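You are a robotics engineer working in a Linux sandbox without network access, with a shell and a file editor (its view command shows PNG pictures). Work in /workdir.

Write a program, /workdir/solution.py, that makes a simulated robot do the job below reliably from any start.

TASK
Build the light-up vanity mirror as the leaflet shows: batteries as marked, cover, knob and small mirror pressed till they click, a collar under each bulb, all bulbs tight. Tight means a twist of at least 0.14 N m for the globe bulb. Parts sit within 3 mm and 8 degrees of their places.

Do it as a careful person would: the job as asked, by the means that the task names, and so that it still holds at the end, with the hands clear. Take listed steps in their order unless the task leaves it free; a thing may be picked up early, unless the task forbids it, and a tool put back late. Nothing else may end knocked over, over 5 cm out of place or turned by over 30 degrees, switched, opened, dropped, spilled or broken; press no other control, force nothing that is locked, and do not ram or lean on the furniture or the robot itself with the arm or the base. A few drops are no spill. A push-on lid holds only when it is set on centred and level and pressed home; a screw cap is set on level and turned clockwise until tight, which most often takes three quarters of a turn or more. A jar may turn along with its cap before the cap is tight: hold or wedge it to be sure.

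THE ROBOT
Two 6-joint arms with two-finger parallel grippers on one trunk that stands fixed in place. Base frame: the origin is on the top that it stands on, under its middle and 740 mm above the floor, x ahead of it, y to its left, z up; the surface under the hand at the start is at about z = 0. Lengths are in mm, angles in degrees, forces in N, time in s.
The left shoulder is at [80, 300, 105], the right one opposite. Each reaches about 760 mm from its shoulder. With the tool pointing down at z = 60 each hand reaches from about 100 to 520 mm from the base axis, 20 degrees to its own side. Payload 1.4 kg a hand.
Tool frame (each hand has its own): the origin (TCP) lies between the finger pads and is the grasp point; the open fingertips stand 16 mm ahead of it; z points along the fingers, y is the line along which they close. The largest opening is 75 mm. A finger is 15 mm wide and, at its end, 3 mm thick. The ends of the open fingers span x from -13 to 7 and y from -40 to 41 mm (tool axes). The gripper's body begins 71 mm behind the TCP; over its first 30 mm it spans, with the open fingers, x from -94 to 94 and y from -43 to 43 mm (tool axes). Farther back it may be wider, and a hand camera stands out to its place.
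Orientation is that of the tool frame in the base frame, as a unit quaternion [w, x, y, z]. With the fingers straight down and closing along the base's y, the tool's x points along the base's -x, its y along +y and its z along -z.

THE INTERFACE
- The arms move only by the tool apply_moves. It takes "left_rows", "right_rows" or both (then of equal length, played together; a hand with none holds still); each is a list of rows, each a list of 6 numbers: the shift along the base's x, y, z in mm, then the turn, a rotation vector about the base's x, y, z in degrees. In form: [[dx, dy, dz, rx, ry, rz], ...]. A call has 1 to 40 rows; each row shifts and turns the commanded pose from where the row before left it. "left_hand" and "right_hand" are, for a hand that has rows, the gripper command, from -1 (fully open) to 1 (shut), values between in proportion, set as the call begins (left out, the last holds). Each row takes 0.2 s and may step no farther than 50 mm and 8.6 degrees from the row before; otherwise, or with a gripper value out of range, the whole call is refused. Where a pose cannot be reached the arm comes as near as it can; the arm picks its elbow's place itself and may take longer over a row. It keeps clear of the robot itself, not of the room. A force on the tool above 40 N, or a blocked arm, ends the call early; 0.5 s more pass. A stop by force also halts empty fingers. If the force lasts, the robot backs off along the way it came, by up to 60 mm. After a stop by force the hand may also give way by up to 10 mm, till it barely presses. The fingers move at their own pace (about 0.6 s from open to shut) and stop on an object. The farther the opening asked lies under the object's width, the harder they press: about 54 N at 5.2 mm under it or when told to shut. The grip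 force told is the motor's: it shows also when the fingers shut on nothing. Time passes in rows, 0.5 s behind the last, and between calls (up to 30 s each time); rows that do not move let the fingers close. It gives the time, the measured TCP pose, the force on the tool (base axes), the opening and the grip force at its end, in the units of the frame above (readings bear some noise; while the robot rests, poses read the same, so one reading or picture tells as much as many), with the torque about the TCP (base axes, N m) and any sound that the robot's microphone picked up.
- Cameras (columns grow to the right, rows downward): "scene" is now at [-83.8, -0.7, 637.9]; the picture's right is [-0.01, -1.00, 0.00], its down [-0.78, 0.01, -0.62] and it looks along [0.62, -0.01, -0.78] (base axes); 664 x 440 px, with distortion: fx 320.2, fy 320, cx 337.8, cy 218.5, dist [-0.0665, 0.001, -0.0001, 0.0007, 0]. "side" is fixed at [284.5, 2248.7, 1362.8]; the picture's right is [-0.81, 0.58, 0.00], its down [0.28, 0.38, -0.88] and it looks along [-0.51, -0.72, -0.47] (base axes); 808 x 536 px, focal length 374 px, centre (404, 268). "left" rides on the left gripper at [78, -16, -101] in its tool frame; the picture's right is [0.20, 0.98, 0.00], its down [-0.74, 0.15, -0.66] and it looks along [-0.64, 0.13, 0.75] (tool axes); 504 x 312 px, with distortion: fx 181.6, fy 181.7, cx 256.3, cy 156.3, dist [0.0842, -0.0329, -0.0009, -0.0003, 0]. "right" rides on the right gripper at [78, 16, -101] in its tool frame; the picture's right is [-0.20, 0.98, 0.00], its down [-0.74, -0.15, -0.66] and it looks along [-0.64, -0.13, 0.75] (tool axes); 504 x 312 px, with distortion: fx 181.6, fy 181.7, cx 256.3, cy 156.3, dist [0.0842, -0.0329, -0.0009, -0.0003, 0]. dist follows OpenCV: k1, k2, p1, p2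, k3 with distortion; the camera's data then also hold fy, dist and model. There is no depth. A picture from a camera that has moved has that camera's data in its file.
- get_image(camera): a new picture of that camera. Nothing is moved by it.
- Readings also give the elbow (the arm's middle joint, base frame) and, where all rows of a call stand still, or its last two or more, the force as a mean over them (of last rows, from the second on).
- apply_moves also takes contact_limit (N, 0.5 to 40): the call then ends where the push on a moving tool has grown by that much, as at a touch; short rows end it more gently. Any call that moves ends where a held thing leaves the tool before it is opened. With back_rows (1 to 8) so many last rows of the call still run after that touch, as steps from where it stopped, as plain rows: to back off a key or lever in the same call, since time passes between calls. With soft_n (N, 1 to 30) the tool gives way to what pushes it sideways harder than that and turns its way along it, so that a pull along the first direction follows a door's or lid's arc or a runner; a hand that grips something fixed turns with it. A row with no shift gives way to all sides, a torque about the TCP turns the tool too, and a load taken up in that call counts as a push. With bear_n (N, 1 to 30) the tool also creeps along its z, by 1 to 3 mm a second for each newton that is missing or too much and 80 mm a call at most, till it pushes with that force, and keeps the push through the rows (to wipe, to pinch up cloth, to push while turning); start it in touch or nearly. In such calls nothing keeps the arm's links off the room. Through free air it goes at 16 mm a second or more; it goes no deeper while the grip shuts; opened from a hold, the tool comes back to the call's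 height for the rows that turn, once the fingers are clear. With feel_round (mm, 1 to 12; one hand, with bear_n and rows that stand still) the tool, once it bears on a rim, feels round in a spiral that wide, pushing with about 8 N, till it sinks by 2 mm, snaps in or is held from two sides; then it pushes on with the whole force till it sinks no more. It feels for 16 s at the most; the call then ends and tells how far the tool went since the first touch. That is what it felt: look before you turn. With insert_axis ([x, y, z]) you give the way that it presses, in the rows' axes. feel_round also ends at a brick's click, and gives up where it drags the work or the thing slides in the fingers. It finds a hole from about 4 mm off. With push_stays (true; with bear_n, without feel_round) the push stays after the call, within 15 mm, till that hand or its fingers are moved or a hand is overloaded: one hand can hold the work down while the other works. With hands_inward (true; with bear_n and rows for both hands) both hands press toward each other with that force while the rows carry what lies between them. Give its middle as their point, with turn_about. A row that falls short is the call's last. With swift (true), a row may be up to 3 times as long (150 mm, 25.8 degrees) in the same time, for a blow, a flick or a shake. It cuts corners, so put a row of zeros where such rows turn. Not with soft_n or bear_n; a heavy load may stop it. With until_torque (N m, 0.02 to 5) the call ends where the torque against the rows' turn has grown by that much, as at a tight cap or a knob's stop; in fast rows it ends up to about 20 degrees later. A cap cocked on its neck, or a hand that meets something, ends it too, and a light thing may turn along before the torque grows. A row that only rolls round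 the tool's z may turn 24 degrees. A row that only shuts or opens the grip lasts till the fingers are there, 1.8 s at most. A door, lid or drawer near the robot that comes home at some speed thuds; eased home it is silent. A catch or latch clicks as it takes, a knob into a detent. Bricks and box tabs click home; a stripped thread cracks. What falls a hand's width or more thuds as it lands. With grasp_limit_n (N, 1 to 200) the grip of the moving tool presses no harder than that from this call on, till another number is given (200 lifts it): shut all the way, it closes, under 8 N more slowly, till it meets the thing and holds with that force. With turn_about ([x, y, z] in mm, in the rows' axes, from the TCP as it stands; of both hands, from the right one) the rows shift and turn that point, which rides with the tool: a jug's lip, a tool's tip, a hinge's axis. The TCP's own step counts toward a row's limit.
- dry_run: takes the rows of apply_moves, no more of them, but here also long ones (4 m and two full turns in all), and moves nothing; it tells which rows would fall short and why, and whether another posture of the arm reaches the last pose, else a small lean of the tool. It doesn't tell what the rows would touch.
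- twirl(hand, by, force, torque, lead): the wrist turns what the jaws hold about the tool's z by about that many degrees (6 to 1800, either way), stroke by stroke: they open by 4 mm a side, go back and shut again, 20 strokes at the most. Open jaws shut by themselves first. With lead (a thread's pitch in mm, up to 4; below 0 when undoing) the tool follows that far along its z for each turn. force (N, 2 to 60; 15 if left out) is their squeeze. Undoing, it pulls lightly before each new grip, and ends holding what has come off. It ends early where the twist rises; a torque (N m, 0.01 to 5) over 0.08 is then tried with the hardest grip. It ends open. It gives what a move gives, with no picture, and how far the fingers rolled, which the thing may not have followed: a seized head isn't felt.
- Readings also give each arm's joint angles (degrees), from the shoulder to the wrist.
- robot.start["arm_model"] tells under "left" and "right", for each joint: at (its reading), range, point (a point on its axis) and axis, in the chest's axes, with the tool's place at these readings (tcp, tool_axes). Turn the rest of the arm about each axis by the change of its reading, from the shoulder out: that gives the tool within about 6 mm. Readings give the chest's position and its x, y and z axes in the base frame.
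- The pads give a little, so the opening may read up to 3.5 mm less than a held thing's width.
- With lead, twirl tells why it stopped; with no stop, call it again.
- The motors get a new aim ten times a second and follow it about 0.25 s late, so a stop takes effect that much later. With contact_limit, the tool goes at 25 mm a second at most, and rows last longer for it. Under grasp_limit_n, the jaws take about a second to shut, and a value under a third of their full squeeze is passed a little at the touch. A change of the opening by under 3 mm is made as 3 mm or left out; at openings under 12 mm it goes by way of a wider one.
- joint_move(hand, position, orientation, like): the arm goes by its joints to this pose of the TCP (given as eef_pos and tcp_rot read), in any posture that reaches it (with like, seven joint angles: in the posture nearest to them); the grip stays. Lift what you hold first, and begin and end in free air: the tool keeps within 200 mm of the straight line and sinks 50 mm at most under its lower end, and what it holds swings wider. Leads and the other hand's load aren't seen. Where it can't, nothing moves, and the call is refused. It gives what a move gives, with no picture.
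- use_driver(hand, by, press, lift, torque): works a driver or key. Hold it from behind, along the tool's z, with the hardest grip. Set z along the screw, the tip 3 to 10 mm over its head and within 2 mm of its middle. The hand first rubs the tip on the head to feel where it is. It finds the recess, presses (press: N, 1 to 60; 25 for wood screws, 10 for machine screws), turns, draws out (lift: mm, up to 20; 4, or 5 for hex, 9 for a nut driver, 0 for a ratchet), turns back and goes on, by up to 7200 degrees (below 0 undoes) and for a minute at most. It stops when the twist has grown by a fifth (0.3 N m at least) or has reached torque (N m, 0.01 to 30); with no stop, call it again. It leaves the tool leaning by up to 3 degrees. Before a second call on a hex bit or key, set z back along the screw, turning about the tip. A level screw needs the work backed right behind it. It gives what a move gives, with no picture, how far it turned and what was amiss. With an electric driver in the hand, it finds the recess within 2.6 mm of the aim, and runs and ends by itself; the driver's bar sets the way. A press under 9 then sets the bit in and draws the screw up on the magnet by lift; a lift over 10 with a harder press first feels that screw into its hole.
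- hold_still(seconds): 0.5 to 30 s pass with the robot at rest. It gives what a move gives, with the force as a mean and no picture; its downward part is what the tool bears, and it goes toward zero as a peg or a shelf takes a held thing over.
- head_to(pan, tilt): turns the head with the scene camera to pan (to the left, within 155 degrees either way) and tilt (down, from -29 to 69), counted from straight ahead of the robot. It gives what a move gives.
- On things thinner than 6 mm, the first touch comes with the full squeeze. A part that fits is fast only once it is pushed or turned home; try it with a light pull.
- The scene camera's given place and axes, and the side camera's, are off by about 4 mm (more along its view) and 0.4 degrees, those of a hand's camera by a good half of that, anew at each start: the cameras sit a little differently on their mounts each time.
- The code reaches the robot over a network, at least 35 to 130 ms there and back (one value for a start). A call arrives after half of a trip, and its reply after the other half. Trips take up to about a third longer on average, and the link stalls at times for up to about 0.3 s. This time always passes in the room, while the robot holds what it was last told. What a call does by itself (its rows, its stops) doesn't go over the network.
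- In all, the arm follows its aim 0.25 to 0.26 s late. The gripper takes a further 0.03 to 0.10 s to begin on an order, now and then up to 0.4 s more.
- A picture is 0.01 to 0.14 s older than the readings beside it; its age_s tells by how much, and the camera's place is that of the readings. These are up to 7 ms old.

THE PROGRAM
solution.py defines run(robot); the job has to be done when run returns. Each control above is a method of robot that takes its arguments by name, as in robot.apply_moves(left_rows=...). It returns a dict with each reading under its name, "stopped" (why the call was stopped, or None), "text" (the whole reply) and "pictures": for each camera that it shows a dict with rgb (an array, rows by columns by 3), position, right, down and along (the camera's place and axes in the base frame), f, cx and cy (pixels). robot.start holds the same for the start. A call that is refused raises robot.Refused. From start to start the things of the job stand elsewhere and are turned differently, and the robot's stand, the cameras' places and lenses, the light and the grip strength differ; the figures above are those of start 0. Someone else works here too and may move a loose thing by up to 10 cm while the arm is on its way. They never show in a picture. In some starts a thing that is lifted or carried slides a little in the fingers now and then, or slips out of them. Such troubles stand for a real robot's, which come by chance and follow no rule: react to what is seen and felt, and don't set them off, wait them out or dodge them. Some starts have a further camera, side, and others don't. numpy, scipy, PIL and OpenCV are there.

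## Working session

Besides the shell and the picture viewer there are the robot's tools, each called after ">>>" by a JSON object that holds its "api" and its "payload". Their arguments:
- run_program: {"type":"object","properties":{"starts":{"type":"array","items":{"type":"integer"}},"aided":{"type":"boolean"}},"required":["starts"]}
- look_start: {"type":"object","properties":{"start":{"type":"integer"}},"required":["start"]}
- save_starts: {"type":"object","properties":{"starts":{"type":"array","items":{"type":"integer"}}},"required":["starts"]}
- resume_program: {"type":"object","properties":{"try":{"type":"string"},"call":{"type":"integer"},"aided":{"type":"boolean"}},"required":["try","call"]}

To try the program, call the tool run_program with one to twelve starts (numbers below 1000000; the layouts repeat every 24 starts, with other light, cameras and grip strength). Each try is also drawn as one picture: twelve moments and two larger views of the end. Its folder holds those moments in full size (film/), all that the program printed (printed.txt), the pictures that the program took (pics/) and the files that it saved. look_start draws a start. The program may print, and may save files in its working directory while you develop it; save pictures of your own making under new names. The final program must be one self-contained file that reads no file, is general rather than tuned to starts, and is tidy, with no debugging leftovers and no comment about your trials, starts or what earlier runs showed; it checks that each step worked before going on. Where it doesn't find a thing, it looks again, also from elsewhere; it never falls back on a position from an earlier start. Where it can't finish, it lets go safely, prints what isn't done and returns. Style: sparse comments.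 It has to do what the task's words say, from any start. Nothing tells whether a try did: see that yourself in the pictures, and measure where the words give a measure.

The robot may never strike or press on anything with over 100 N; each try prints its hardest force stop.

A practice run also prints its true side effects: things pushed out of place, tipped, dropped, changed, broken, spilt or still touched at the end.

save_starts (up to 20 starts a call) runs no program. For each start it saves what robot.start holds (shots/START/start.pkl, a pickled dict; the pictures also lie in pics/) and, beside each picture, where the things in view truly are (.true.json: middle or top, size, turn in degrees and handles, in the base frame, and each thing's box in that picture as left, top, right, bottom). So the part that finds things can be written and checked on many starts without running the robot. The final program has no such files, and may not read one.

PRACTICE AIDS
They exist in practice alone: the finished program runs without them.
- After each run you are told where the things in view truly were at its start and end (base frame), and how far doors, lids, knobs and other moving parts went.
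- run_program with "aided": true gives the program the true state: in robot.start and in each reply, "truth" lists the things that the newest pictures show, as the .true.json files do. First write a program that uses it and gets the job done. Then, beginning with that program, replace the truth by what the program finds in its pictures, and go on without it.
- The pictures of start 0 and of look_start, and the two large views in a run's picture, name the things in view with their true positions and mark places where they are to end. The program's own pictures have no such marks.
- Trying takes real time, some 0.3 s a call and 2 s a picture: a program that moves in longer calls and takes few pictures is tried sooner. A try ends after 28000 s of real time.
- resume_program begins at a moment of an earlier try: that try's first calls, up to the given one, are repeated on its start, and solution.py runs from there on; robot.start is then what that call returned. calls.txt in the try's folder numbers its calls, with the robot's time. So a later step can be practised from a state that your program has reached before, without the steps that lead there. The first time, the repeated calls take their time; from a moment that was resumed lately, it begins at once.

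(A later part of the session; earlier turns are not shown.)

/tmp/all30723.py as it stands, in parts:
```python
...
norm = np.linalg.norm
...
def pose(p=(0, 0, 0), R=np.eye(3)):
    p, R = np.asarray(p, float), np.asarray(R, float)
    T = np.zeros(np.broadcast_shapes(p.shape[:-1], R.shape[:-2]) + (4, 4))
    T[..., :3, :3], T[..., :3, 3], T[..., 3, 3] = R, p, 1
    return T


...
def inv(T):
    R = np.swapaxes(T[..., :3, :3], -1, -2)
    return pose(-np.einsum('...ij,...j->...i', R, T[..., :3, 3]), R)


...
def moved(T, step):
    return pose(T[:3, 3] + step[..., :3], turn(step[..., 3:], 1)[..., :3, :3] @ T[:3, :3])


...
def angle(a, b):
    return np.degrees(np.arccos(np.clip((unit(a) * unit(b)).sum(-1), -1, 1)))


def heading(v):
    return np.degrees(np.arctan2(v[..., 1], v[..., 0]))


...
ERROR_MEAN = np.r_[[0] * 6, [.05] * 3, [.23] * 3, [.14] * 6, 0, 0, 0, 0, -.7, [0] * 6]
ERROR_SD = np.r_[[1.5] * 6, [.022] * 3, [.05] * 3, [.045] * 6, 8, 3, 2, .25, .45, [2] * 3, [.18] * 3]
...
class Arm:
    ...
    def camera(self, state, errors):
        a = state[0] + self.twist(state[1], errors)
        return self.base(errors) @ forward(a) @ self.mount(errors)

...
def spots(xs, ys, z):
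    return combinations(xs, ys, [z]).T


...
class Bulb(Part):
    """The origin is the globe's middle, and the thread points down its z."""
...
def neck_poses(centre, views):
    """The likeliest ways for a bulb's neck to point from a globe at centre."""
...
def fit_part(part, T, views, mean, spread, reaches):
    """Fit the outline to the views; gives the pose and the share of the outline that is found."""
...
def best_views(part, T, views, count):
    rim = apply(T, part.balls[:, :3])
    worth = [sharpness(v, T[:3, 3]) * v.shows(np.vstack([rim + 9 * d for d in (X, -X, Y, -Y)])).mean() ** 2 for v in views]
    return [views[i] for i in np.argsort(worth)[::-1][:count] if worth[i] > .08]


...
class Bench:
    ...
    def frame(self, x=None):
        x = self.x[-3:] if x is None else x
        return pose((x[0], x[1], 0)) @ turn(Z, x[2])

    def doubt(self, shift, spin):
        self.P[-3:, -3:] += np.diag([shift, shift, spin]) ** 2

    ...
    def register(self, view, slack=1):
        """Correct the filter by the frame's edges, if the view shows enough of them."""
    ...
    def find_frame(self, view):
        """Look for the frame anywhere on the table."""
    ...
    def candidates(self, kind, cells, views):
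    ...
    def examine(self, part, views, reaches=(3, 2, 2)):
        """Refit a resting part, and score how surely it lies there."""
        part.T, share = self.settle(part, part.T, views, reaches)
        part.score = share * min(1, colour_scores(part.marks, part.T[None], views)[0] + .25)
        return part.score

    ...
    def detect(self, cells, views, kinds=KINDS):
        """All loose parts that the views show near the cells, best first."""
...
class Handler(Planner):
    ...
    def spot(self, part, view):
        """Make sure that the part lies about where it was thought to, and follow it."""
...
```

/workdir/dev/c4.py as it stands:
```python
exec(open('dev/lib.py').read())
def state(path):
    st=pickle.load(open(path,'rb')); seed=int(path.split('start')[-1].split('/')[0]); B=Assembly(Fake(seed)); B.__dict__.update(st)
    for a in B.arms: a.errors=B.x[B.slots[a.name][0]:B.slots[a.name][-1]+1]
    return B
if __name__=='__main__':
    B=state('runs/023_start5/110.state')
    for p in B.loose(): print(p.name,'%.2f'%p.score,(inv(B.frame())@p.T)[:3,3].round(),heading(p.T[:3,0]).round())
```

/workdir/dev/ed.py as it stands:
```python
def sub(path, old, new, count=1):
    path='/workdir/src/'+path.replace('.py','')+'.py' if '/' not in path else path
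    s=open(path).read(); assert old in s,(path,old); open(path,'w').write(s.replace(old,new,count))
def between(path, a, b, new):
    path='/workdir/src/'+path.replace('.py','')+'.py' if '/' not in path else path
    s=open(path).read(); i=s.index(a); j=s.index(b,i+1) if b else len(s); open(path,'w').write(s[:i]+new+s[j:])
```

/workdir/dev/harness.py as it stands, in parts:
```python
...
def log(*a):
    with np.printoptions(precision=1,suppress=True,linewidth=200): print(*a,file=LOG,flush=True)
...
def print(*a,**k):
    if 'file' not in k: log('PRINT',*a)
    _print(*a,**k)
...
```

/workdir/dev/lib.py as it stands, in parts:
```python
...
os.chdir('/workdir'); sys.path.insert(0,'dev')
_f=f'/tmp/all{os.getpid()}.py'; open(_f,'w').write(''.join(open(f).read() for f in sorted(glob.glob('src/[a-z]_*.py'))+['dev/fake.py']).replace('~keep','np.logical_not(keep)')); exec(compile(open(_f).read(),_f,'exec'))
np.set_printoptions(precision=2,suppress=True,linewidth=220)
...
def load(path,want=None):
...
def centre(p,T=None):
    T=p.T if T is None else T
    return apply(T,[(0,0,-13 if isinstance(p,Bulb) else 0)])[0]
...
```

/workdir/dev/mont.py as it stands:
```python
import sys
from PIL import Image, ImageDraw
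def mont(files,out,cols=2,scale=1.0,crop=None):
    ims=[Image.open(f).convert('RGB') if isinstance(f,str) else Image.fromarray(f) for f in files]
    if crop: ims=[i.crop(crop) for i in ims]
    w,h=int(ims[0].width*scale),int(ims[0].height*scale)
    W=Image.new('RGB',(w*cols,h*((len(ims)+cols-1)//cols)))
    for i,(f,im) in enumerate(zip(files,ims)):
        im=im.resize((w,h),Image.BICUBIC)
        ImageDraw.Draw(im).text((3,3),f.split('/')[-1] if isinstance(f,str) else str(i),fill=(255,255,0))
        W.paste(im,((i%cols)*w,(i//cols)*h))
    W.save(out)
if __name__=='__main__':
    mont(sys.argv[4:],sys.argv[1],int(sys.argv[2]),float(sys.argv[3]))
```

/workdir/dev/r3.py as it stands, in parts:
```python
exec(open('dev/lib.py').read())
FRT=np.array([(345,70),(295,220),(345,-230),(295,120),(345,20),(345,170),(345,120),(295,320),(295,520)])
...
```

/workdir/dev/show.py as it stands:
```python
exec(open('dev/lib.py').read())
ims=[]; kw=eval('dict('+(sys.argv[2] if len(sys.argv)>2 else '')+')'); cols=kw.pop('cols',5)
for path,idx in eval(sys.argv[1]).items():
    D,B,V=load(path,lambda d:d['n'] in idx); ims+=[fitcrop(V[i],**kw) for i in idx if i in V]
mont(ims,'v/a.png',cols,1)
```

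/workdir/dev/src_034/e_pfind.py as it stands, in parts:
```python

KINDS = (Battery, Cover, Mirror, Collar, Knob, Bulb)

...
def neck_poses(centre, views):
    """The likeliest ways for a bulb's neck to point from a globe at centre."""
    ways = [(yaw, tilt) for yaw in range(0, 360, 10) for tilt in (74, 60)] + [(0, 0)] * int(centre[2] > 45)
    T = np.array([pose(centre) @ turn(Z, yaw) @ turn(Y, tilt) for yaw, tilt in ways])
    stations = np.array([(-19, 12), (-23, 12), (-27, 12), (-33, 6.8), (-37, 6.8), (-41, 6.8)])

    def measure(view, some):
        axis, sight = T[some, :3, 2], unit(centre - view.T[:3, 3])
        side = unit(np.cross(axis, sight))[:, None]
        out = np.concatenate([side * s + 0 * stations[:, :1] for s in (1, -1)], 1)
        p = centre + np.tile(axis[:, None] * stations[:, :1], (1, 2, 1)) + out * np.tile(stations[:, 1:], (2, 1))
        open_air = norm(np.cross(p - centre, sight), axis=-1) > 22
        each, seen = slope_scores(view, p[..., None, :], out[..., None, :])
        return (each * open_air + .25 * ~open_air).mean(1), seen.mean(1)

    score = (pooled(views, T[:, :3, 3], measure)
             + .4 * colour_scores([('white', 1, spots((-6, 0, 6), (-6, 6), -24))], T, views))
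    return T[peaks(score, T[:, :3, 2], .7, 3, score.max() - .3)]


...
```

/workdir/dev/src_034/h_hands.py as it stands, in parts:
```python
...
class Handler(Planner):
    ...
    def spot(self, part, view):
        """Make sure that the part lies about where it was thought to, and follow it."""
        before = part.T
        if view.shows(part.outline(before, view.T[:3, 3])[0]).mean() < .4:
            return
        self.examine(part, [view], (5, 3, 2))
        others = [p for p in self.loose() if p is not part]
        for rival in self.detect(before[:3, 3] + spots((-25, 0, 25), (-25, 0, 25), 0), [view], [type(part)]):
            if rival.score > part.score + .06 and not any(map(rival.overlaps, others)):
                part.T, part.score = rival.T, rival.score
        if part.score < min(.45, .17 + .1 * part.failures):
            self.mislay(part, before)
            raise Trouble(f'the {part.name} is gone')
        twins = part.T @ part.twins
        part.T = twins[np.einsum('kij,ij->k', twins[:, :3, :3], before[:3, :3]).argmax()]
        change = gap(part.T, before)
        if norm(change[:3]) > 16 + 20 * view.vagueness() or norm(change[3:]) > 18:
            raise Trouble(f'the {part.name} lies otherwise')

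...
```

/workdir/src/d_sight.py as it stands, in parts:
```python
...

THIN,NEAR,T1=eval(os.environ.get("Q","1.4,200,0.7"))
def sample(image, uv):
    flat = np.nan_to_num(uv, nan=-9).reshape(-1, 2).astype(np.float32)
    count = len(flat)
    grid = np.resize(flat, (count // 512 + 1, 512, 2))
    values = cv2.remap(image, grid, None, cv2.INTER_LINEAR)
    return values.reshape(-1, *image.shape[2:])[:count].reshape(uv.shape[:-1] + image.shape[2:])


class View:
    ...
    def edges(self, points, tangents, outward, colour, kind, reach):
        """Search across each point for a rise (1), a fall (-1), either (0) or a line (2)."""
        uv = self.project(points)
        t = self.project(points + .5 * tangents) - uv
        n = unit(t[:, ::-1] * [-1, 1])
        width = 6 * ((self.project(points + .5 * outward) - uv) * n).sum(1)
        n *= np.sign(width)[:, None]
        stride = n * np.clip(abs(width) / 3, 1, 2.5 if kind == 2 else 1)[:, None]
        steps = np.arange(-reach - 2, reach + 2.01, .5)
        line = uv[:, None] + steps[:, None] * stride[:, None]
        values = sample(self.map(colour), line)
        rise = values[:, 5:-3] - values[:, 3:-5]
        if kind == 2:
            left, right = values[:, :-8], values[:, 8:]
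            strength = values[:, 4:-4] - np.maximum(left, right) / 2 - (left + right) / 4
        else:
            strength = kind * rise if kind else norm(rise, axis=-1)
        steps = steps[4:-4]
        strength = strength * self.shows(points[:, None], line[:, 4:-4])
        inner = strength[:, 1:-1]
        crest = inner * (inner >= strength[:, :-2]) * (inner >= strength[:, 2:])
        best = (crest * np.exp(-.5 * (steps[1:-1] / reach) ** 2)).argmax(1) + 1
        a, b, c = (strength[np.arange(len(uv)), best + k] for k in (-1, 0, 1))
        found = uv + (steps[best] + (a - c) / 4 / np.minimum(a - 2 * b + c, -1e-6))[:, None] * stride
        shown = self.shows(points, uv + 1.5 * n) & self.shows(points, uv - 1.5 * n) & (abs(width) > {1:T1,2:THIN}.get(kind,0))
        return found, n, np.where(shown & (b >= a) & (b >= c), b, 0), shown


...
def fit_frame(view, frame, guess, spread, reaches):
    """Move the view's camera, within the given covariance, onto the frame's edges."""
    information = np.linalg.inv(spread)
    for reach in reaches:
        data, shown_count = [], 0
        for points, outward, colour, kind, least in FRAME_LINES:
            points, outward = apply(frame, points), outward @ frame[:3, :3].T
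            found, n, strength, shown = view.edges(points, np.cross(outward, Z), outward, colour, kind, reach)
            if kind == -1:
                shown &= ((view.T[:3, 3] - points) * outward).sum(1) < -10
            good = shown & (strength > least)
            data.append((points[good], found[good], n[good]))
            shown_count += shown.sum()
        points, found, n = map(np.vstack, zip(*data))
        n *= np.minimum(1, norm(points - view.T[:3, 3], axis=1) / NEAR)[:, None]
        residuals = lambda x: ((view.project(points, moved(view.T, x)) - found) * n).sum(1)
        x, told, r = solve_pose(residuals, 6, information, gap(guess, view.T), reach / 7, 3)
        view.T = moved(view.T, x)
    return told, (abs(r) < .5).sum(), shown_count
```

```bash
cd /workdir; python - <<'E'
exec(open('/workdir/dev/ed.py').read())
sub('d_sight',''' & (abs(width) > {1:T1,2:THIN}.get(kind,0))
        return found, n, np.where(shown & (b >= a) & (b >= c), b, 0), shown''','''
        return found, n, np.where(shown & (b >= a) & (b >= c), b, 0), shown & (abs(width) > .7 * kind)''')
between('d_sight','THIN,NEAR,T1=','def sample(','')
sub('d_sight','/ NEAR)','/ 200)')
sub('d_sight','''                shown &= ((view.T[:3, 3] - points) * outward).sum(1) < -10
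            good = shown & (strength > least)
''','''                shown &= ((view.T[:3, 3] - points) * outward).sum(1) < -10
                strength *= shown
            good = strength > least
''')
E
python dev/r3.py /tmp/new.pkl
cat > dev/r4.py <<'E'
import sys
sys.argv=sys.argv
exec(open('dev/lib.py').read().replace("src/[a-z]",sys.argv[1]+"/[a-z]"))
for path in ['34/7','34/11','34/18','34/20','30/13','29/17']:
    D,B,V=load(path,lambda d:d['n']<45 and d['local'] is not None)
    x,P=B.x.copy(),B.P.copy(); o=[]
    for i,v in V.items():
        B.x[:]=x;B.P=P.copy();B.x[-3:]=[*v.frame[:2,3],heading(v.frame[:3,0])] if i>8 else [*B.board[:2,3],heading(B.board[:3,0])]; B.doubt(3,1)
        ok=B.register(v,3); o.append('%d/%d'%v.quality[:2]+'' if ok else 'X')
    v=list(V.values())[0]; B.x[:]=np.r_[ERROR_MEAN,ERROR_MEAN,0,0,0]; B.P=np.diag(np.r_[ERROR_SD,ERROR_SD,0,0,0]**2)
    v.T=v.arm.camera(v.state,v.arm.errors)
    print(path,*o,B.find_frame(v),v.quality[:2])
E
python dev/r4.py dev/src_034;python dev/r4.py src
```

```text
Battery 59 ok 0.98 ok2 0.98 share 0.71 tot 91 xy err med 0.97 p90 2.19 z 1.13 2.09
Cover 54 ok 0.81 ok2 0.81 share 0.72 tot 80 xy err med 2.64 p90 5.62 z 1.98 3.08
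Knob 12 ok 1.00 ok2 1.00 share 0.70 tot 92 xy err med 0.43 p90 1.10 z 0.61 1.62
Mirror 9 ok 1.00 ok2 1.00 share 0.79 tot 144 xy err med 0.52 p90 0.91 z 1.08 1.98
Collar 109 ok 0.99 ok2 0.99 share 0.75 tot 95 xy err med 0.78 p90 1.61 z 0.82 1.81
Bulb 122 ok 0.93 ok2 0.93 share 0.71 tot 64 xy err med 1.32 p90 3.68 z 0.52 0.99
34/7 147/213 176/233 186/198 141/168 135/141 225/264 147/182 163/219 87/124 75/131 163/211 142/202 37/59 108/133 True (np.int64(149), np.int64(213))
34/11 116/185 72/166 138/191 179/190 184/236 86/131 192/222 141/205 98/146 135/173 161/174 106/122 186/257 88/91 True (np.int64(116), np.int64(185))
34/18 X 193/218 156/198 123/134 144/170 111/148 143/228 157/206 124/219 155/264 111/218 178/268 127/142 True (np.int64(166), np.int64(215))
34/20 135/180 212/224 171/190 156/171 170/206 83/111 179/204 182/221 92/125 84/133 157/186 158/161 57/65 103/117 93/103 105/176 148/177 True (np.int64(135), np.int64(180))
30/13 217/264 192/229 200/203 177/207 186/218 175/190 207/218 139/182 178/194 150/176 121/157 123/153 99/103 192/241 54/56 110/157 117/123 True (np.int64(218), np.int64(264))
29/17 115/129 169/257 128/133 131/133 167/178 103/161 183/219 127/174 101/156 168/222 181/210 164/175 133/139 True (np.int64(114), np.int64(128))
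34/7 147/183 176/208 186/184 141/168 133/141 225/238 147/182 163/199 87/103 76/127 169/211 143/175 37/51 108/133 True (np.int64(149), np.int64(183))
34/11 116/163 72/166 139/163 179/190 184/230 86/121 192/197 141/178 100/132 135/150 161/174 106/122 186/234 88/91 True (np.int64(116), np.int64(163))
34/18 X 193/207 156/173 114/136 144/150 111/120 143/126 157/121 124/170 155/179 111/151 178/204 127/142 True (np.int64(166), np.int64(194))
34/20 135/148 212/198 172/162 157/171 170/173 83/91 179/204 182/199 92/103 84/127 155/182 158/155 57/65 103/117 93/103 105/135 148/161 True (np.int64(135), np.int64(148))
30/13 217/144 192/208 200/138 177/179 186/190 174/184 207/218 139/136 177/194 149/176 121/128 123/153 99/103 192/203 54/56 110/151 117/120 True (np.int64(218), np.int64(144))
29/17 115/129 169/203 128/133 131/133 165/178 105/154 183/197 127/145 104/147 168/188 182/196 164/175 133/139 True (np.int64(114), np.int64(128))
```

```bash
cd /workdir; sed -n '296,400p' runs/034_start20/log.txt | cut -c1-210
```

```text
  resync left [-0.1 -0.2  0.4  0.1  0.3 -0.4] lead [ 0.  -0.3  0.3  0.2  0.5 -0.3] 0.8s
  spot 1016 0.67 [-71.  193.   34.1] t52 true [-76, 196, 32] y-113 t47
PRINT trying again: the bulb lies otherwise
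PLAN bulb left cost 51 spread 50 tilts 15 45 [ -77.6  185.1   42.8 -101.5   52.1] -> [ -45. -138.   78.] 12s call 1022
  spot 1026 0.53 [-69.9 195.6  34.7] t52 true [-76, 196, 32] y-113 t47
  spot 1028 0.48 [-69.5 195.9  34.7] t54 true [-76, 196, 32] y-113 t47
  shut 39.1 z 49.4 [-1.5  0.3 -0.6]
  weigh 1033 [-0.5 -0.2 -0.6  1.4 -3.  -1.8] 0.25 39.1
  sight 1035 [ -44.6 -137.7  101.3] lean 1.9 true [-44, -142, 102] y7 t23 | 41/89 0.34
  sight 1037 [ -45.6 -136.7   90.8] lean 1.1 true [-45, -141, 91] y7 t21 | 35/82 0.36
    peck 5 [ -45.  -138.    93.5] -> [ -43.7 -138.6   92.    15.     0.9] [-0.5, 1.9, 1.3]
    peck 2 [ -43.  -137.    92.6] -> [ -42.7 -138.2   91.9   14.8    0.3] [-0.5, 1.9, 2.8]
    peck 2 [ -44.5 -137.5   92.6] -> [ -43.4 -138.1   91.8   15.1    0.1] [-0.8, 2.1, 2.0]
    peck 4 [ -46.  -138.    92.6] -> [ -46.  -139.6   91.8   15.     0.3] [-1.3, 4.1, 1.0]
    peck 2 [ -42.  -137.    92.6] -> [ -42.2 -137.6   91.8   14.7    0.3] [-1.0, 3.5, 2.0]
  sight 1055 [ -44.8 -138.3   92.5] lean 3.7 true [-44, -142, 93] y7 t22 | 38/83 0.41
    peck 2 [ -45.5 -138.    92.6] -> [ -45.5 -139.5   91.8   14.9    0.5] [-1.4, 3.7, 1.3]
    peck 4 [ -44.  -137.    92.6] -> [ -42.8 -137.5   92.4   15.2    0.3] [-0.2, 4.4, 0.2]
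    peck 5 [ -47.  -138.5   92.6] -> [ -46.6 -138.9   92.4   14.8    0.2] [-1.6, 2.1, 1.1]
    peck 2 [ -45.  -137.5   92.6] -> [ -44.4 -138.5   92.    14.9    0.1] [-2.3, 3.9, -0.1]
    peck 2 [ -41.  -136.5   92.6] -> [ -40.6 -137.4   91.9   15.     0.4] [-1.0, 3.5, 1.0]
  sight 1073 [ -43.5 -137.5   92.4] lean 5.5 true [-42, -141, 93] y7 t21 | 34/82 0.43
    peck 2 [ -44.5 -137.    92.6] -> [ -43.4 -137.1   91.9   15.3    0.4] [-1.0, 2.6, 1.6]
    peck 2 [ -48.  -139.    92.6] -> [ -47.4 -138.8   92.2   15.3    0.3] [-0.2, 1.7, 0.7]
    peck 4 [ -46.  -137.5   92.6] -> [ -44.1 -135.8   92.9   15.1    0.8] [-1.1, 1.3, 2.0]
    peck 2 [ -41.5 -136.    92.6] -> [ -41.  -135.8   92.    14.7    0.8] [-0.1, 2.7, 1.3]
    peck 3 [ -46.  -137.5   92.6] -> [ -45.  -137.4   92.3   15.3    0.6] [-1.5, 2.9, -0.1]
PRINT trying again: the frame is not where it was
SCAN 116 call 1106 bul32(-74,188,31)
PLAN bulb left cost 35 spread 60 tilts 23 50 [-74.  188.   48.2  81.   73.3] -> [ -45. -138.   78.] 10s call 1106
  spot 1110 0.47 [-67.1 179.4  32.7] t103 true [-75, 196, 32] y-112 t47
PRINT trying again: the bulb lies otherwise
RELAY bulb left cost 62 spread 49 tilts 45 14 [-76.9 187.8  35.2 -31.5 102.8] -> [-199.7 -200.5   20. ] 11s call 1116
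  spot 1120 0.53 [-64.6 180.9  36.1] t66 true [-75, 196, 32] y-112 t47
PRINT trying again: the bulb lies otherwise
  resync left [ 0.1  0.1 -0.3  0.4 -0.   0. ] lead [ 0.1  0.1 -0.6  0.4 -0.   0.1] 0.7s
RELAY bulb left cost 55 spread 49 tilts 19 29 [-75.2 186.2  48.2 144.7  65.9] -> [-219.6 -140.4   20. ] 10s call 1126
  spot 1130 0.39 [-54.9 175.3  25. ] t73 true [-75, 196, 32] y-112 t47
PRINT trying again: the bulb is gone
SCAN 116 call 1140 bul78(-76,187,41)
SCAN 1625 call 1190 bul42(-77,186,39)
PLAN bulb left cost 29 spread 60 tilts 33 40 [-76.5 185.9  48.7 101.5  72.6] -> [ -45. -138.   78.] 0s call 1190
  resync left [ 0.3 -0.4 -0.3 -0.2  0.1  0.1] lead [ 0.1 -0.4  0.2 -0.4  0.2  0.5] 0.8s
  spot 1195 0.50 [-74.6 173.9  26.2] t74 true [-75, 196, 32] y-112 t47
PRINT trying again: the bulb lies otherwise
  resync right [ 0.5 -0.6  0.7 -0.8 -0.6  0.3] lead [ 0.2 -0.3  0.4 -0.6 -0.5  0.4] 0.7s
PLAN bulb left cost 33 spread 60 tilts 24 50 [-76.5 186.2  47.7  99.2  74.1] -> [ -45. -138.   78.] 0s call 1201
  spot 1205 0.40 [-74.3 174.1  32.9] t103 true [-75, 196, 32] y-112 t47
PRINT trying again: the bulb lies otherwise
RELAY bulb left cost 57 spread 60 tilts 45 14 [-76.4 186.7  37.6 -80.1 102.8] -> [-199.8 -200.4   20. ] 12s call 1211
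  spot 1215 0.50 [-72.9 174.2  43.1] t96 true [-75, 196, 32] y-112 t47
  spot 1217 0.49 [-72.6 174.6  41.3] t85 true [-75, 196, 32] y-112 t47
  shut 39.1 z 45.0 [-0.9 -0.2 -0.6]
  weigh 1222 [-0.2  0.1 -0.3 -0.2  1.1  0.2] 0.39 38.9
  weigh 1225 [-0.3  0.2  0.3 -0.1  0.8  0.2] 0.43 38.9
PLAN bulb right cost 34 spread 60 tilts 23 50 [-199.8 -200.3   20.    47.2   73.5] -> [ -45. -138.   78.] 9s call 1230
  spot 1235 0.77 [-195.7 -188.2   16.4] t73 true [-196, -188, 17] y-115 t74
PRINT trying again: the bulb lies otherwise
RELAY bulb right cost 40 spread 49 tilts 3 0 [-201.8 -199.    20.1  145.2   73.3] -> [  59.7 -400.8   28. ] 8s call 1242
  spot 1247 0.77 [-195.2 -188.    16.4] t73 true [-196, -188, 17] y-115 t74
  spot 1249 0.64 [-195.4 -188.1   17.2] t73 true [-196, -188, 17] y-115 t74
  shut 39.1 z 29.1 [-0.4  1.  -0.4]
  weigh 1254 [-1.   0.1 -3.2 -0.  -0.3  0.3] 0.49 39.1
  weigh 1256 [-1.6 -0.  -1.8 -0.3 -1.5  0.4] 0.57 39.1
PLAN bulb right cost 29 spread 60 tilts 40 35 [  59.7 -400.8   28.   146.2   73.5] -> [ -45. -138.   78.] 8s call 1261
  spot 1265 0.77 [  66.2 -391.2   25.6] t74 true [65, -391, 25] y-104 t74
  spot 1267 0.68 [  66.1 -390.9   24.2] t71 true [65, -391, 25] y-104 t74
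  shut 39.1 z 31.6 [-0.  -1.1  2.1]
  weigh 1272 [ 1.   0.1 -1.1  0.   1.6  0.1] 0.78 38.9
  sight 1274 [ -44.2 -137.7  100.2] lean 0.8 true [-45, -138, 100] y35 t2 | 40/66 0.66
  sight 1276 [ -46.3 -137.8   88.6] lean 1.0 true [-48, -138, 89] y36 t1 | 35/57 0.59
    peck 2 [ -45.  -138.    93.5] -> [ -44.6 -136.8   86.4  -75.     0.9] [-1.3, -1.9, 2.0]
    go [ -45.2 -136.5   86.3  -75.     0.1] [1.6, 1.8, 4.7]
  sight 1280 [ -44.6 -136.8   73.9] lean 4.1 true [-46, -138, 73] y35 t0 | 24/51 0.53
  confirm 1285 True 0.66 [-0.1  0.5  1.2] 3.1 true [-46, -138, 73] y35 t0
  screw True 1150 idle 0.03 6 10 7 9 8 11 32 37 40 true [-46, -138, 66] y-175 t0
PRINT the mirror is built
  resync left [ 0.2 -0.3 -0.5 -0.4  0.2  0.2] lead [ 0.  -0.   0.1 -0.4  0.2  0.4] 0.8s
END call 1340 clock 2825.2 real 3865 cpu 362 MB 464
```

```bash
cd /workdir; python dev/show.py "{'34/20':[1016,1026,1028,1033,1035,1110,1120,1130,1195,1205,1215,1222]}" "scale=3,h=170,cols=4"
```

```text
(no output)
```

View /workdir/v/a.png

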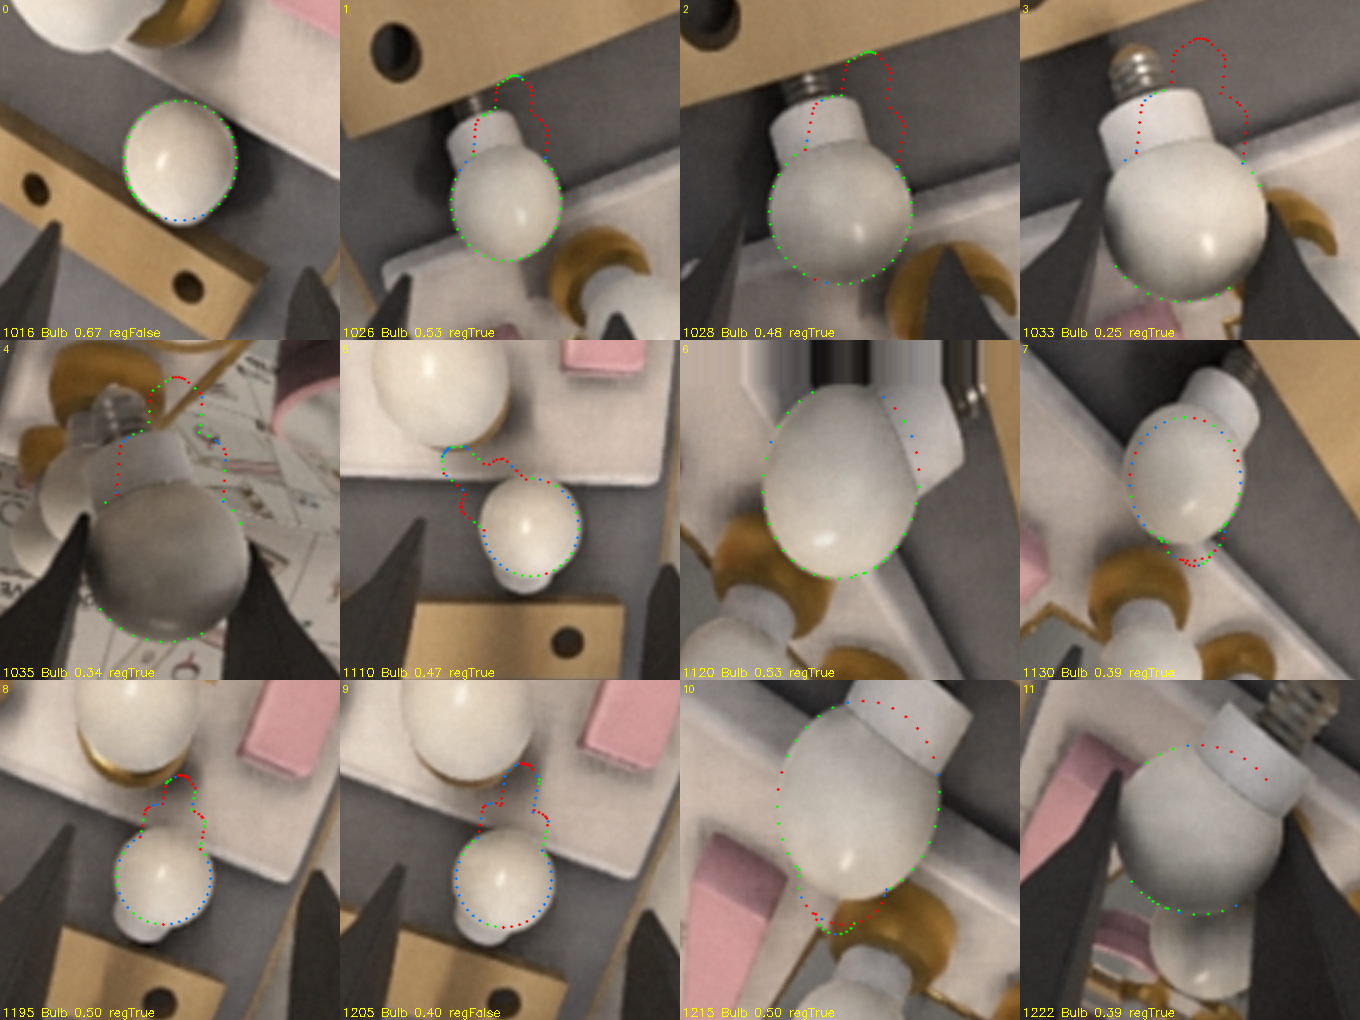

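```bash
cd /workdir; cat dev/b6.py; cat dev/b11.py | head -50; grep -n "SCAN" runs/034_start20/log.txt | cut -c1-420 | head -5; grep -n -i "bulb" runs/034_start20/printed.txt | head
```

```text
exec(open('dev/lib.py').read())
import re
for path in sys.argv[1:]:
    p='runs/%03d_start%s'%(int(path.split('/')[0]),path.split('/')[1])
    ns={int(m[0]):m for m in re.findall(r'spot (\d+) ([\d.]+) \[.*\] t(\d+) true \[(.*)\] y(-?\d+) t(\d+)',open(p+'/log.txt').read())}
    D,B,V=load(path,lambda d:d['n'] in ns and d['fits'] and d['fits'][0][0]=='Bulb'); out=[]
    for n,v in V.items():
        m=ns[n]; T=v.T@v.fits[0][1]; part=Bulb(T); B.parts=[part]; B.x[-3:]=(*v.frame[:2,3],heading(v.frame[:3,0]))
        tr=np.array(eval(m[3])); e=lambda T:norm(centre(part,inv(v.frame)@T)-tr); e0=e(T); t=time.time()
        try: B.spot(part,v); s=''
        except Trouble as x: s=str(x)[-9:]
        if e0>4 or e(part.T)>4 or part.score<.5 or s: out.append('%d %.0f>%.0f s%.2f t%.0f %s'%(n,e0,e(part.T),part.score,angle(part.T[:3,2],Z),s))
    print(path,len(V),' | '.join(out),'%.1fs'%(time.time()-t))
exec(open('dev/c4.py').read().split("if __name__")[0])
s=state('runs/030_start23/72.state'); arm=s.arms[0]; print(arm.errors)
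for raw,err in (([55.2,53.4,-51.7,36.2,3.8,53.1],[-5.7,-6.3,-3]),([53.9,57,-58.4,39.7,8.1,50.3],[-7.6,-8.6,-3.6]),([54,61.8,-67.2,45.3,8.2,49.9],[-10.4,-11.2,-4.5]),([60.3,52.3,-58.6,79.6,.1,50],[-7.3,-7.2,-3.5]),
   ([85.5,47.9,-53.2,75.6,-45.1,-101],[-3.1,1.4,.4]),([92.2,59.7,-61,75.5,-64.5,-94.1],[-4.1,1.3,-1.1]),([85,13.1,-60,77.6,-58.5,-94.4],[-.4,6.6,-1.1]),([95.4,25.1,-50.8,77.5,-59.5,-93.8],[1.1,2.9,-.3])):
    raw=np.array(raw); tw=arm.twist(weight_torque(raw),arm.errors); R=turn(Z,-raw[0])[:3,:3]
    d=R@gap(forward(raw+tw),forward(raw))[:3]; d2=R@gap(arm.tool(raw+tw),arm.foot@forward(raw))[:3]
    J=R@jacobian(raw)[:3]*tw
    print(raw[2],'err',np.array(err),'scaled',np.array(err)/((-raw[2]-32)/44),'d',d,'with base',d2,'| each',J.T.round(0).tolist())
1:SCAN 801 call 61 bat87(-98,-466,9) col85(164,-434,17) col80(-128,-312,18) col80(33,333,17) col78(-10,-318,18) col78(-164,369,13) col77(112,306,16) sma77(158,-338,17) bul75(194,-246,29) bul75(179,250,28) bat74(-89,-386,15) bul73(50,-191,29) bul73(-95,-240,57) cov69(104,415,15) kno69(39,-350,17) bul62(-76,187,41) bat61(-17,-483,5) bul50(-58,458,21)
100:SCAN 111 call 288 col74(100,365,18) col49(110,306,21) bul48(169,256,28) bul36(-57,456,21) bul21(-32,201,31)
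282:SCAN 111 call 944 bul46(-76,186,41)
294:SCAN 944 call 1011 bul55(-76,186,41)
324:SCAN 116 call 1106 bul32(-74,188,31)
2:trying again: the bulb lies otherwise
3:trying again: the bulb lies otherwise
4:trying again: no bulb could be taken
5:trying again: the bulb is gone
6:trying again: the bulb lies otherwise
7:trying again: the bulb lies otherwise
8:trying again: the bulb lies otherwise
9:trying again: the bulb lies otherwise
11:trying again: the bulb lies otherwise
12:trying again: the bulb lies otherwise
```

```bash
cd /workdir; cat > dev/n1.py <<'E'
exec(open('dev/lib.py').read())
ns=[1016,1026,1028,1110,1120,1130,1195,1205,1215]
D,B,V=load('34/20',lambda d:d['n'] in ns)
st=pickle.load(open(sorted(glob.glob('runs/034_start20/*.state'),key=lambda f:int(os.path.basename(f)[:-6]))[-1],'rb'))
tr=np.array([-75,196,32])
for n,v in V.items():
    B.x[-3:]=(*v.frame[:2,3],heading(v.frame[:3,0])); F=inv(v.frame)
    part=Bulb(v.T@v.fits[0][1]); B.parts=[p for p in st['parts'] if p.place is not None]+[part]
    cells=part.T[:3,3]+spots((-25,0,25),(-25,0,25),0)
    fine=(cells[:,None]*[1,1,0]+spots(*[np.arange(-10.5,11,4.2)]*2,0)).reshape(-1,3)
    print(n,'eye',(F@v.T)[:3,3].round())
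    for T in B.candidates(Bulb,fine,[v]):
        p=Bulb(T); near=best_views(p,T,[v],4); s=B.examine(p,[v]); L=F@p.T
        if norm((F@T)[:2,3]-[-76,186])<20: print('   ',(F@T)[:3,3].round(),'%.0f %.0f'%(heading(T[:3,2]),angle(T[:3,2],Z)),len(near),'->',L[:3,3].round(),'%.0f %.0f s%.2f err %.0f'%(heading(L[:3,2]),angle(L[:3,2],Z),s,norm(centre(p,L)-tr)))
E
python dev/n1.py
```

```text
1016 eye [-143.  104.  220.]
    [-75. 187.  41.] -140 60 1 -> [-73. 190.  30.] -134 74 s0.43 err 12
    [-75. 187.  41.] 170 60 1 -> [-78. 185.  42.] 167 63 s0.46 err 16
    [-75. 187.  41.] 100 74 1 -> [-72. 192.  30.] 103 74 s0.37 err 19
1026 eye [-107.  272.  234.]
    [-73. 181.  28.] -90 60 1 -> [-75. 185.  38.] -93 46 s0.72 err 3
    [-73. 181.  28.] 80 74 1 -> [-75. 184.  37.] 79 80 s0.46 err 25
    [-73. 181.  28.] 20 60 1 -> [-72. 181.  29.] 20 74 s0.34 err 22
1028 eye [-92. 263. 180.]
    [-74. 177.  28.] -90 74 1 -> [-73. 174.  25.] -88 74 s0.39 err 14
    [-74. 177.  28.] 170 74 1 -> [-74. 176.  28.] 172 73 s0.40 err 27
    [-74. 177.  28.] 80 74 1 -> [-74. 176.  28.] 80 103 s0.32 err 33
    [-78. 198.  41.] 130 60 1 -> [-76. 194.  29.] 127 73 s0.34 err 16
    [-78. 198.  41.] 80 60 1 -> [-77. 193.  29.] 80 73 s0.22 err 17
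    [-78. 198.  41.] 30 74 1 -> [-76. 194.  29.] 37 73 s0.24 err 16
1110 eye [-61. 158. 262.]
    [-79. 190.  28.] 80 60 1 -> [-79. 189.  28.] 80 74 s0.30 err 21
    [-79. 190.  28.] 150 60 1 -> [-79. 189.  28.] 152 73 s0.34 err 17
    [-79. 190.  28.] 30 60 1 -> [-78. 190.  28.] 30 75 s0.35 err 20
1120 eye [-166.  285.  151.]
    [-77. 188.  41.] 100 60 1 -> [-75. 186.  41.] 101 56 s0.51 err 20
    [-77. 188.  41.] 150 74 1 -> [-75. 186.  41.] 153 66 s0.55 err 19
    [-77. 188.  41.] -80 74 1 -> [-75. 186.  42.] -78 66 s0.62 err 6
1130 eye [-177.  238.  215.]
    [-76. 188.  41.] 140 60 1 -> [-76. 187.  42.] 142 54 s0.66 err 18
    [-76. 188.  41.] -90 60 1 -> [-77. 187.  43.] -96 45 s0.73 err 2
    [-76. 188.  41.] 90 60 1 -> [-69. 184.  30.] 89 103 s0.38 err 25
1195 eye [-58. 181. 265.]
    [-75. 188.  28.] 70 60 1 -> [-76. 186.  33.] 72 52 s0.51 err 21
    [-75. 188.  28.] 20 74 1 -> [-76. 187.  28.] 20 74 s0.29 err 19
    [-75. 188.  28.] 140 60 1 -> [-77. 188.  29.] 142 103 s0.38 err 18
1205 eye [-55. 163. 262.]
    [-79. 189.  28.] 80 74 1 -> [-78. 189.  28.] 82 73 s0.30 err 21
    [-79. 189.  28.] 30 60 1 -> [-77. 189.  28.] 29 73 s0.30 err 20
    [-79. 189.  28.] 140 60 1 -> [-78. 188.  29.] 142 74 s0.37 err 19
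1215 eye [-82. 316. 143.]
    [-78. 180.  41.] 20 60 1 -> [-76. 167.  30.] 15 74 s0.25 err 36
    [-78. 180.  41.] 70 74 1 -> [-77. 167.  30.] 65 75 s0.24 err 41
    [-78. 180.  41.] 120 60 1 -> [-77. 167.  29.] 118 73 s0.36 err 41
```

```bash
cd /workdir; cat > dev/n2.py <<'E'
import sys
exec(open('dev/lib.py').read().replace("src/[a-z]",sys.argv[1]+"/[a-z]"))
import re
tot=[]; t0=time.time(); rng=np.random.default_rng(0)
for path in ['34/7','34/11','34/18','34/20','30/13','29/17']:
    p='runs/%03d_start%s'%(int(path.split('/')[0]),path.split('/')[1])
    ns={int(m[0]):m for m in re.findall(r'spot (\d+) ([\d.]+) \[.*\] t(\d+) true \[(.*)\] y(-?\d+) t(\d+)',open(p+'/log.txt').read())}
    D,B,V=load(path,lambda d:d['n'] in ns and d['fits'] and d['fits'][0][0]=='Bulb'); out=[]
    for n,v in V.items():
        m=ns[n]; T=v.T@v.fits[0][1]; B.x[-3:]=(*v.frame[:2,3],heading(v.frame[:3,0])); tr=np.array(eval(m[3]))
        e=lambda T:norm(centre(Bulb(T),inv(v.frame)@T)-tr); e0=e(T)
        if e0>35: continue
        W=moved(T,np.r_[rng.normal(0,3,2),0,0,0,rng.choice([30,-30,90,180])]); part=Bulb(W); B.parts=[part]; part.failures=0
        try: B.spot(part,v); s=''
        except Trouble as x: s=str(x)[-4:]
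        ok=e(part.T)<max(4.5,min(e0,8)+1) ; tot.append((ok,part.score,int(m[5]) not in (0,73,74,75)))
        if not ok: out.append('%d %.0f>%.0f s%.2f t%.0f/%s %s'%(n,e0,e(part.T),part.score,angle(part.T[:3,2],Z),m[5],s))
    print(path,len(V),' | '.join(out))
A=np.array(tot); print('ok',A[:,0].mean(),len(A),'propped',A[A[:,2]>0,0].mean(),A[:,2].sum(),'%.2fs each'%((time.time()-t0)/len(A)))
E
python dev/n2.py src
```

```text
34/7 26 599 5>9 s0.48 t67/47  | 601 4>22 s0.58 t63/47  | 692 3>5 s0.64 t57/74 wise | 694 3>16 s0.35 t73/74  | 816 2>7 s0.49 t73/74  | 834 1>26 s0.13 t73/74 gone | 974 5>22 s0.26 t74/74 
34/11 23 954 1>25 s0.31 t73/74  | 1037 2>17 s0.45 t85/93 wise | 1039 1>23 s0.59 t55/93 wise | 1189 5>9 s0.32 t72/74  | 1207 1>18 s0.27 t73/74 
34/18 24 650 2>7 s0.44 t73/74  | 729 1>11 s0.63 t54/74 wise | 857 1>8 s0.64 t67/74  | 859 3>7 s0.63 t73/74  | 877 2>18 s0.45 t74/74  | 981 6>11 s0.64 t66/74 wise | 983 5>17 s0.29 t74/74 wise | 1140 4>8 s0.46 t73/74 wise | 1142 5>7 s0.71 t64/74 wise | 1160 2>23 s0.50 t44/74 wise
34/20 41 634 1>20 s0.50 t103/74 wise | 728 1>8 s0.67 t58/74  | 747 1>11 s0.34 t73/74  | 836 3>23 s0.64 t55/92 wise | 932 34>48 s0.27 t73/47 wise | 950 17>12 s0.57 t56/47 wise | 972 7>13 s0.66 t27/47 wise | 1110 18>10 s0.44 t74/47 wise | 1120 19>10 s0.61 t58/47 wise | 1195 23>22 s0.57 t64/47 wise | 1205 22>20 s0.43 t73/47 wise | 1215 25>36 s0.39 t104/47 wise | 1217 23>31 s0.28 t74/47 wise | 1235 1>9 s0.43 t75/74 wise | 1249 1>15 s0.32 t74/74 wise
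30/13 23 552 2>21 s0.63 t60/74 wise | 571 4>9 s0.41 t74/74  | 651 4>6 s0.28 t74/74 wise | 764 3>18 s0.45 t73/74  | 845 1>7 s0.65 t49/74 wise | 847 2>6 s0.55 t73/74 wise | 975 0>13 s0.44 t74/47 wise | 977 1>10 s0.53 t63/47 wise | 995 2>17 s0.43 t73/74 
29/17 29 689 2>10 s0.32 t73/74 wise | 777 2>6 s0.07 t74/74 gone | 798 2>22 s0.61 t55/74  | 1187 3>15 s0.39 t74/74  | 1189 3>28 s0.34 t76/74  | 1350 2>19 s0.68 t42/74 wise
ok 0.6867469879518072 166 propped 0.38461538461538464 26.0 0.15s each
```

```bash
cd /workdir; python - <<'E'
exec(open('/workdir/dev/ed.py').read())
sub('e_parts','''KINDS = (''','''class Globe(Part):
    shape, balls = Bulb.shape[:1], Bulb.balls[:1]


KINDS = (''')
sub('e_pfind','''    """The likeliest ways for a bulb's neck to point from a globe at centre."""
    ways = [(yaw, tilt) for yaw in range(0, 360, 10) for tilt in (74, 60)] + [(0, 0)] * int(centre[2] > 45)
''','''    """The likeliest ways for a bulb's neck to point from a globe near centre."""
    globe = Globe(pose(centre))
    views = best_views(globe, globe.T, views, 5)
    centre = fit_part(globe, globe.T, views, globe.T, (6, 6, 7, 1, 1, 1), (6, 4, 2, 2))[0][:3, 3] if views else centre
    ways = [(yaw, tilt) for yaw in range(0, 360, 8) for tilt in (74, 60, 46, 90)] + [(0, 0)] * int(centre[2] > 45)
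''')
sub('h_hands','''        for rival in self.detect(before[:3, 3] + spots((-25, 0, 25), (-25, 0, 25), 0), [view], [type(part)]):
''','''        rivals = self.detect(before[:3, 3] + spots((-25, 0, 25), (-25, 0, 25), 0), [view], [type(part)])
        for T in neck_poses(part.T[:3, 3], [view]) if part.stem else ():
            rivals.append(Bulb(T))
            self.examine(rivals[-1], [view])
        for rival in rivals:
''')
E
python dev/n2.py src
```

```text
34/7 26 599 5>9 s0.48 t67/47  | 601 4>22 s0.58 t63/47  | 692 3>5 s0.64 t57/74 wise | 694 3>16 s0.35 t73/74  | 816 2>7 s0.49 t73/74  | 834 1>26 s0.13 t73/74 gone | 974 5>22 s0.26 t74/74 
34/11 23 954 1>25 s0.31 t73/74  | 1037 2>17 s0.45 t85/93 wise | 1039 1>23 s0.59 t55/93 wise | 1189 5>9 s0.32 t72/74  | 1207 1>18 s0.27 t73/74 
34/18 24 650 2>7 s0.44 t73/74  | 729 1>11 s0.63 t54/74 wise | 857 1>8 s0.64 t67/74  | 859 3>7 s0.63 t73/74  | 877 2>18 s0.45 t74/74  | 981 6>11 s0.64 t66/74 wise | 983 5>17 s0.29 t74/74 wise | 1140 4>8 s0.46 t73/74 wise | 1142 5>7 s0.71 t64/74 wise | 1160 2>23 s0.50 t44/74 wise
34/20 41 634 1>20 s0.50 t103/74 wise | 728 1>8 s0.67 t58/74  | 747 1>11 s0.34 t73/74  | 836 3>23 s0.64 t55/92 wise | 932 34>48 s0.27 t73/47 wise | 950 17>12 s0.57 t56/47 wise | 972 7>13 s0.66 t27/47 wise | 1110 18>10 s0.44 t74/47 wise | 1120 19>10 s0.61 t58/47 wise | 1195 23>22 s0.57 t64/47 wise | 1205 22>20 s0.43 t73/47 wise | 1215 25>36 s0.39 t104/47 wise | 1217 23>31 s0.28 t74/47 wise | 1235 1>9 s0.43 t75/74 wise | 1249 1>15 s0.32 t74/74 wise
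30/13 23 552 2>21 s0.63 t60/74 wise | 571 4>9 s0.41 t74/74  | 651 4>6 s0.28 t74/74 wise | 764 3>18 s0.45 t73/74  | 845 1>7 s0.65 t49/74 wise | 847 2>6 s0.55 t73/74 wise | 975 0>13 s0.44 t74/47 wise | 977 1>10 s0.53 t63/47 wise | 995 2>17 s0.43 t73/74 
29/17 29 689 2>10 s0.32 t73/74 wise | 777 2>6 s0.07 t74/74 gone | 798 2>22 s0.61 t55/74  | 1187 3>15 s0.39 t74/74  | 1189 3>28 s0.34 t76/74  | 1350 2>19 s0.68 t42/74 wise
ok 0.6867469879518072 166 propped 0.38461538461538464 26.0 0.14s eachTraceback (most recent call last):
  File "<stdin>", line 2, in <module>
  File "<string>", line 3, in sub
AssertionError: ('/workdir/src/e_parts.py', 'KINDS = (')
```

```bash
cd /workdir; python - <<'E'
exec(open('/workdir/dev/ed.py').read())
sub('e_pfind','''KINDS = (''','''class Globe(Part):
    shape, balls = Bulb.shape[:1], Bulb.balls[:1]


KINDS = (''')
sub('e_pfind','''    """The likeliest ways for a bulb's neck to point from a globe at centre."""
    ways = [(yaw, tilt) for yaw in range(0, 360, 10) for tilt in (74, 60)] + [(0, 0)] * int(centre[2] > 45)
''','''    """The likeliest ways for a bulb's neck to point from a globe near centre."""
    globe = Globe(pose(centre))
    views = best_views(globe, globe.T, views, 5)
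    centre = fit_part(globe, globe.T, views, globe.T, (6, 6, 7, 1, 1, 1), (6, 4, 2, 2))[0][:3, 3] if views else centre
    ways = [(yaw, tilt) for yaw in range(0, 360, 8) for tilt in (74, 60, 46, 90)] + [(0, 0)] * int(centre[2] > 45)
''')
sub('h_hands','''        for rival in self.detect(before[:3, 3] + spots((-25, 0, 25), (-25, 0, 25), 0), [view], [type(part)]):
''','''        rivals = self.detect(before[:3, 3] + spots((-25, 0, 25), (-25, 0, 25), 0), [view], [type(part)])
        for T in neck_poses(part.T[:3, 3], [view]) if part.stem else ():
            rivals.append(Bulb(T))
            self.examine(rivals[-1], [view])
        for rival in rivals:
''')
E
python dev/n2.py src
```

```text
34/7 26 694 3>20 s0.58 t45/74 wise | 816 2>12 s0.68 t44/74 wise | 933 1>16 s0.63 t46/74 wise
34/11 23 756 2>5 s0.63 t54/74 wise | 758 2>9 s0.59 t45/74 wise | 934 1>14 s0.62 t42/74 wise | 954 1>18 s0.59 t44/74 wise | 1028 2>5 s0.46 t84/93  | 1037 2>21 s0.64 t43/93 wise | 1039 1>23 s0.60 t57/93 wise | 1237 2>16 s0.67 t30/74 wise
34/18 24 847 2>19 s0.63 t73/74 wise | 857 1>8 s0.64 t67/74  | 859 3>7 s0.63 t73/74  | 983 5>21 s0.61 t49/74 wise | 1102 3>8 s0.74 t108/74 wise | 1114 4>18 s0.68 t47/74 wise | 1140 4>17 s0.62 t73/74 wise | 1142 5>7 s0.71 t64/74 wise
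34/20 41 530 2>8 s0.71 t44/74 wise | 634 1>19 s0.44 t103/74 wise | 653 2>17 s0.55 t39/74 wise | 745 2>24 s0.51 t73/74 wise | 747 1>10 s0.42 t48/74 wise | 836 3>20 s0.62 t47/92 wise | 932 34>66 s0.33 t74/47 wise | 948 23>16 s0.64 t40/47 wise | 972 7>13 s0.66 t27/47 wise | 1026 7>18 s0.65 t45/47  | 1120 19>19 s0.55 t42/47 wise | 1215 25>36 s0.39 t104/47 wise | 1217 23>41 s0.26 t104/47 wise | 1249 1>14 s0.70 t40/74 wise
30/13 23 550 2>6 s0.76 t57/74 wise | 552 2>6 s0.69 t57/74 wise | 651 4>9 s0.33 t49/74 wise | 746 2>12 s0.71 t41/74 wise | 845 1>9 s0.64 t44/74 wise | 863 2>21 s0.67 t31/74 wise | 995 2>17 s0.43 t73/74 
29/17 29 687 2>6 s0.72 t43/74 wise | 689 2>7 s0.67 t43/74 wise | 777 2>5 s0.13 t83/74 gone | 798 2>20 s0.59 t41/74 wise | 991 3>21 s0.64 t38/74 wise
ok 0.7289156626506024 166 propped 0.5769230769230769 26.0 0.23s each
```

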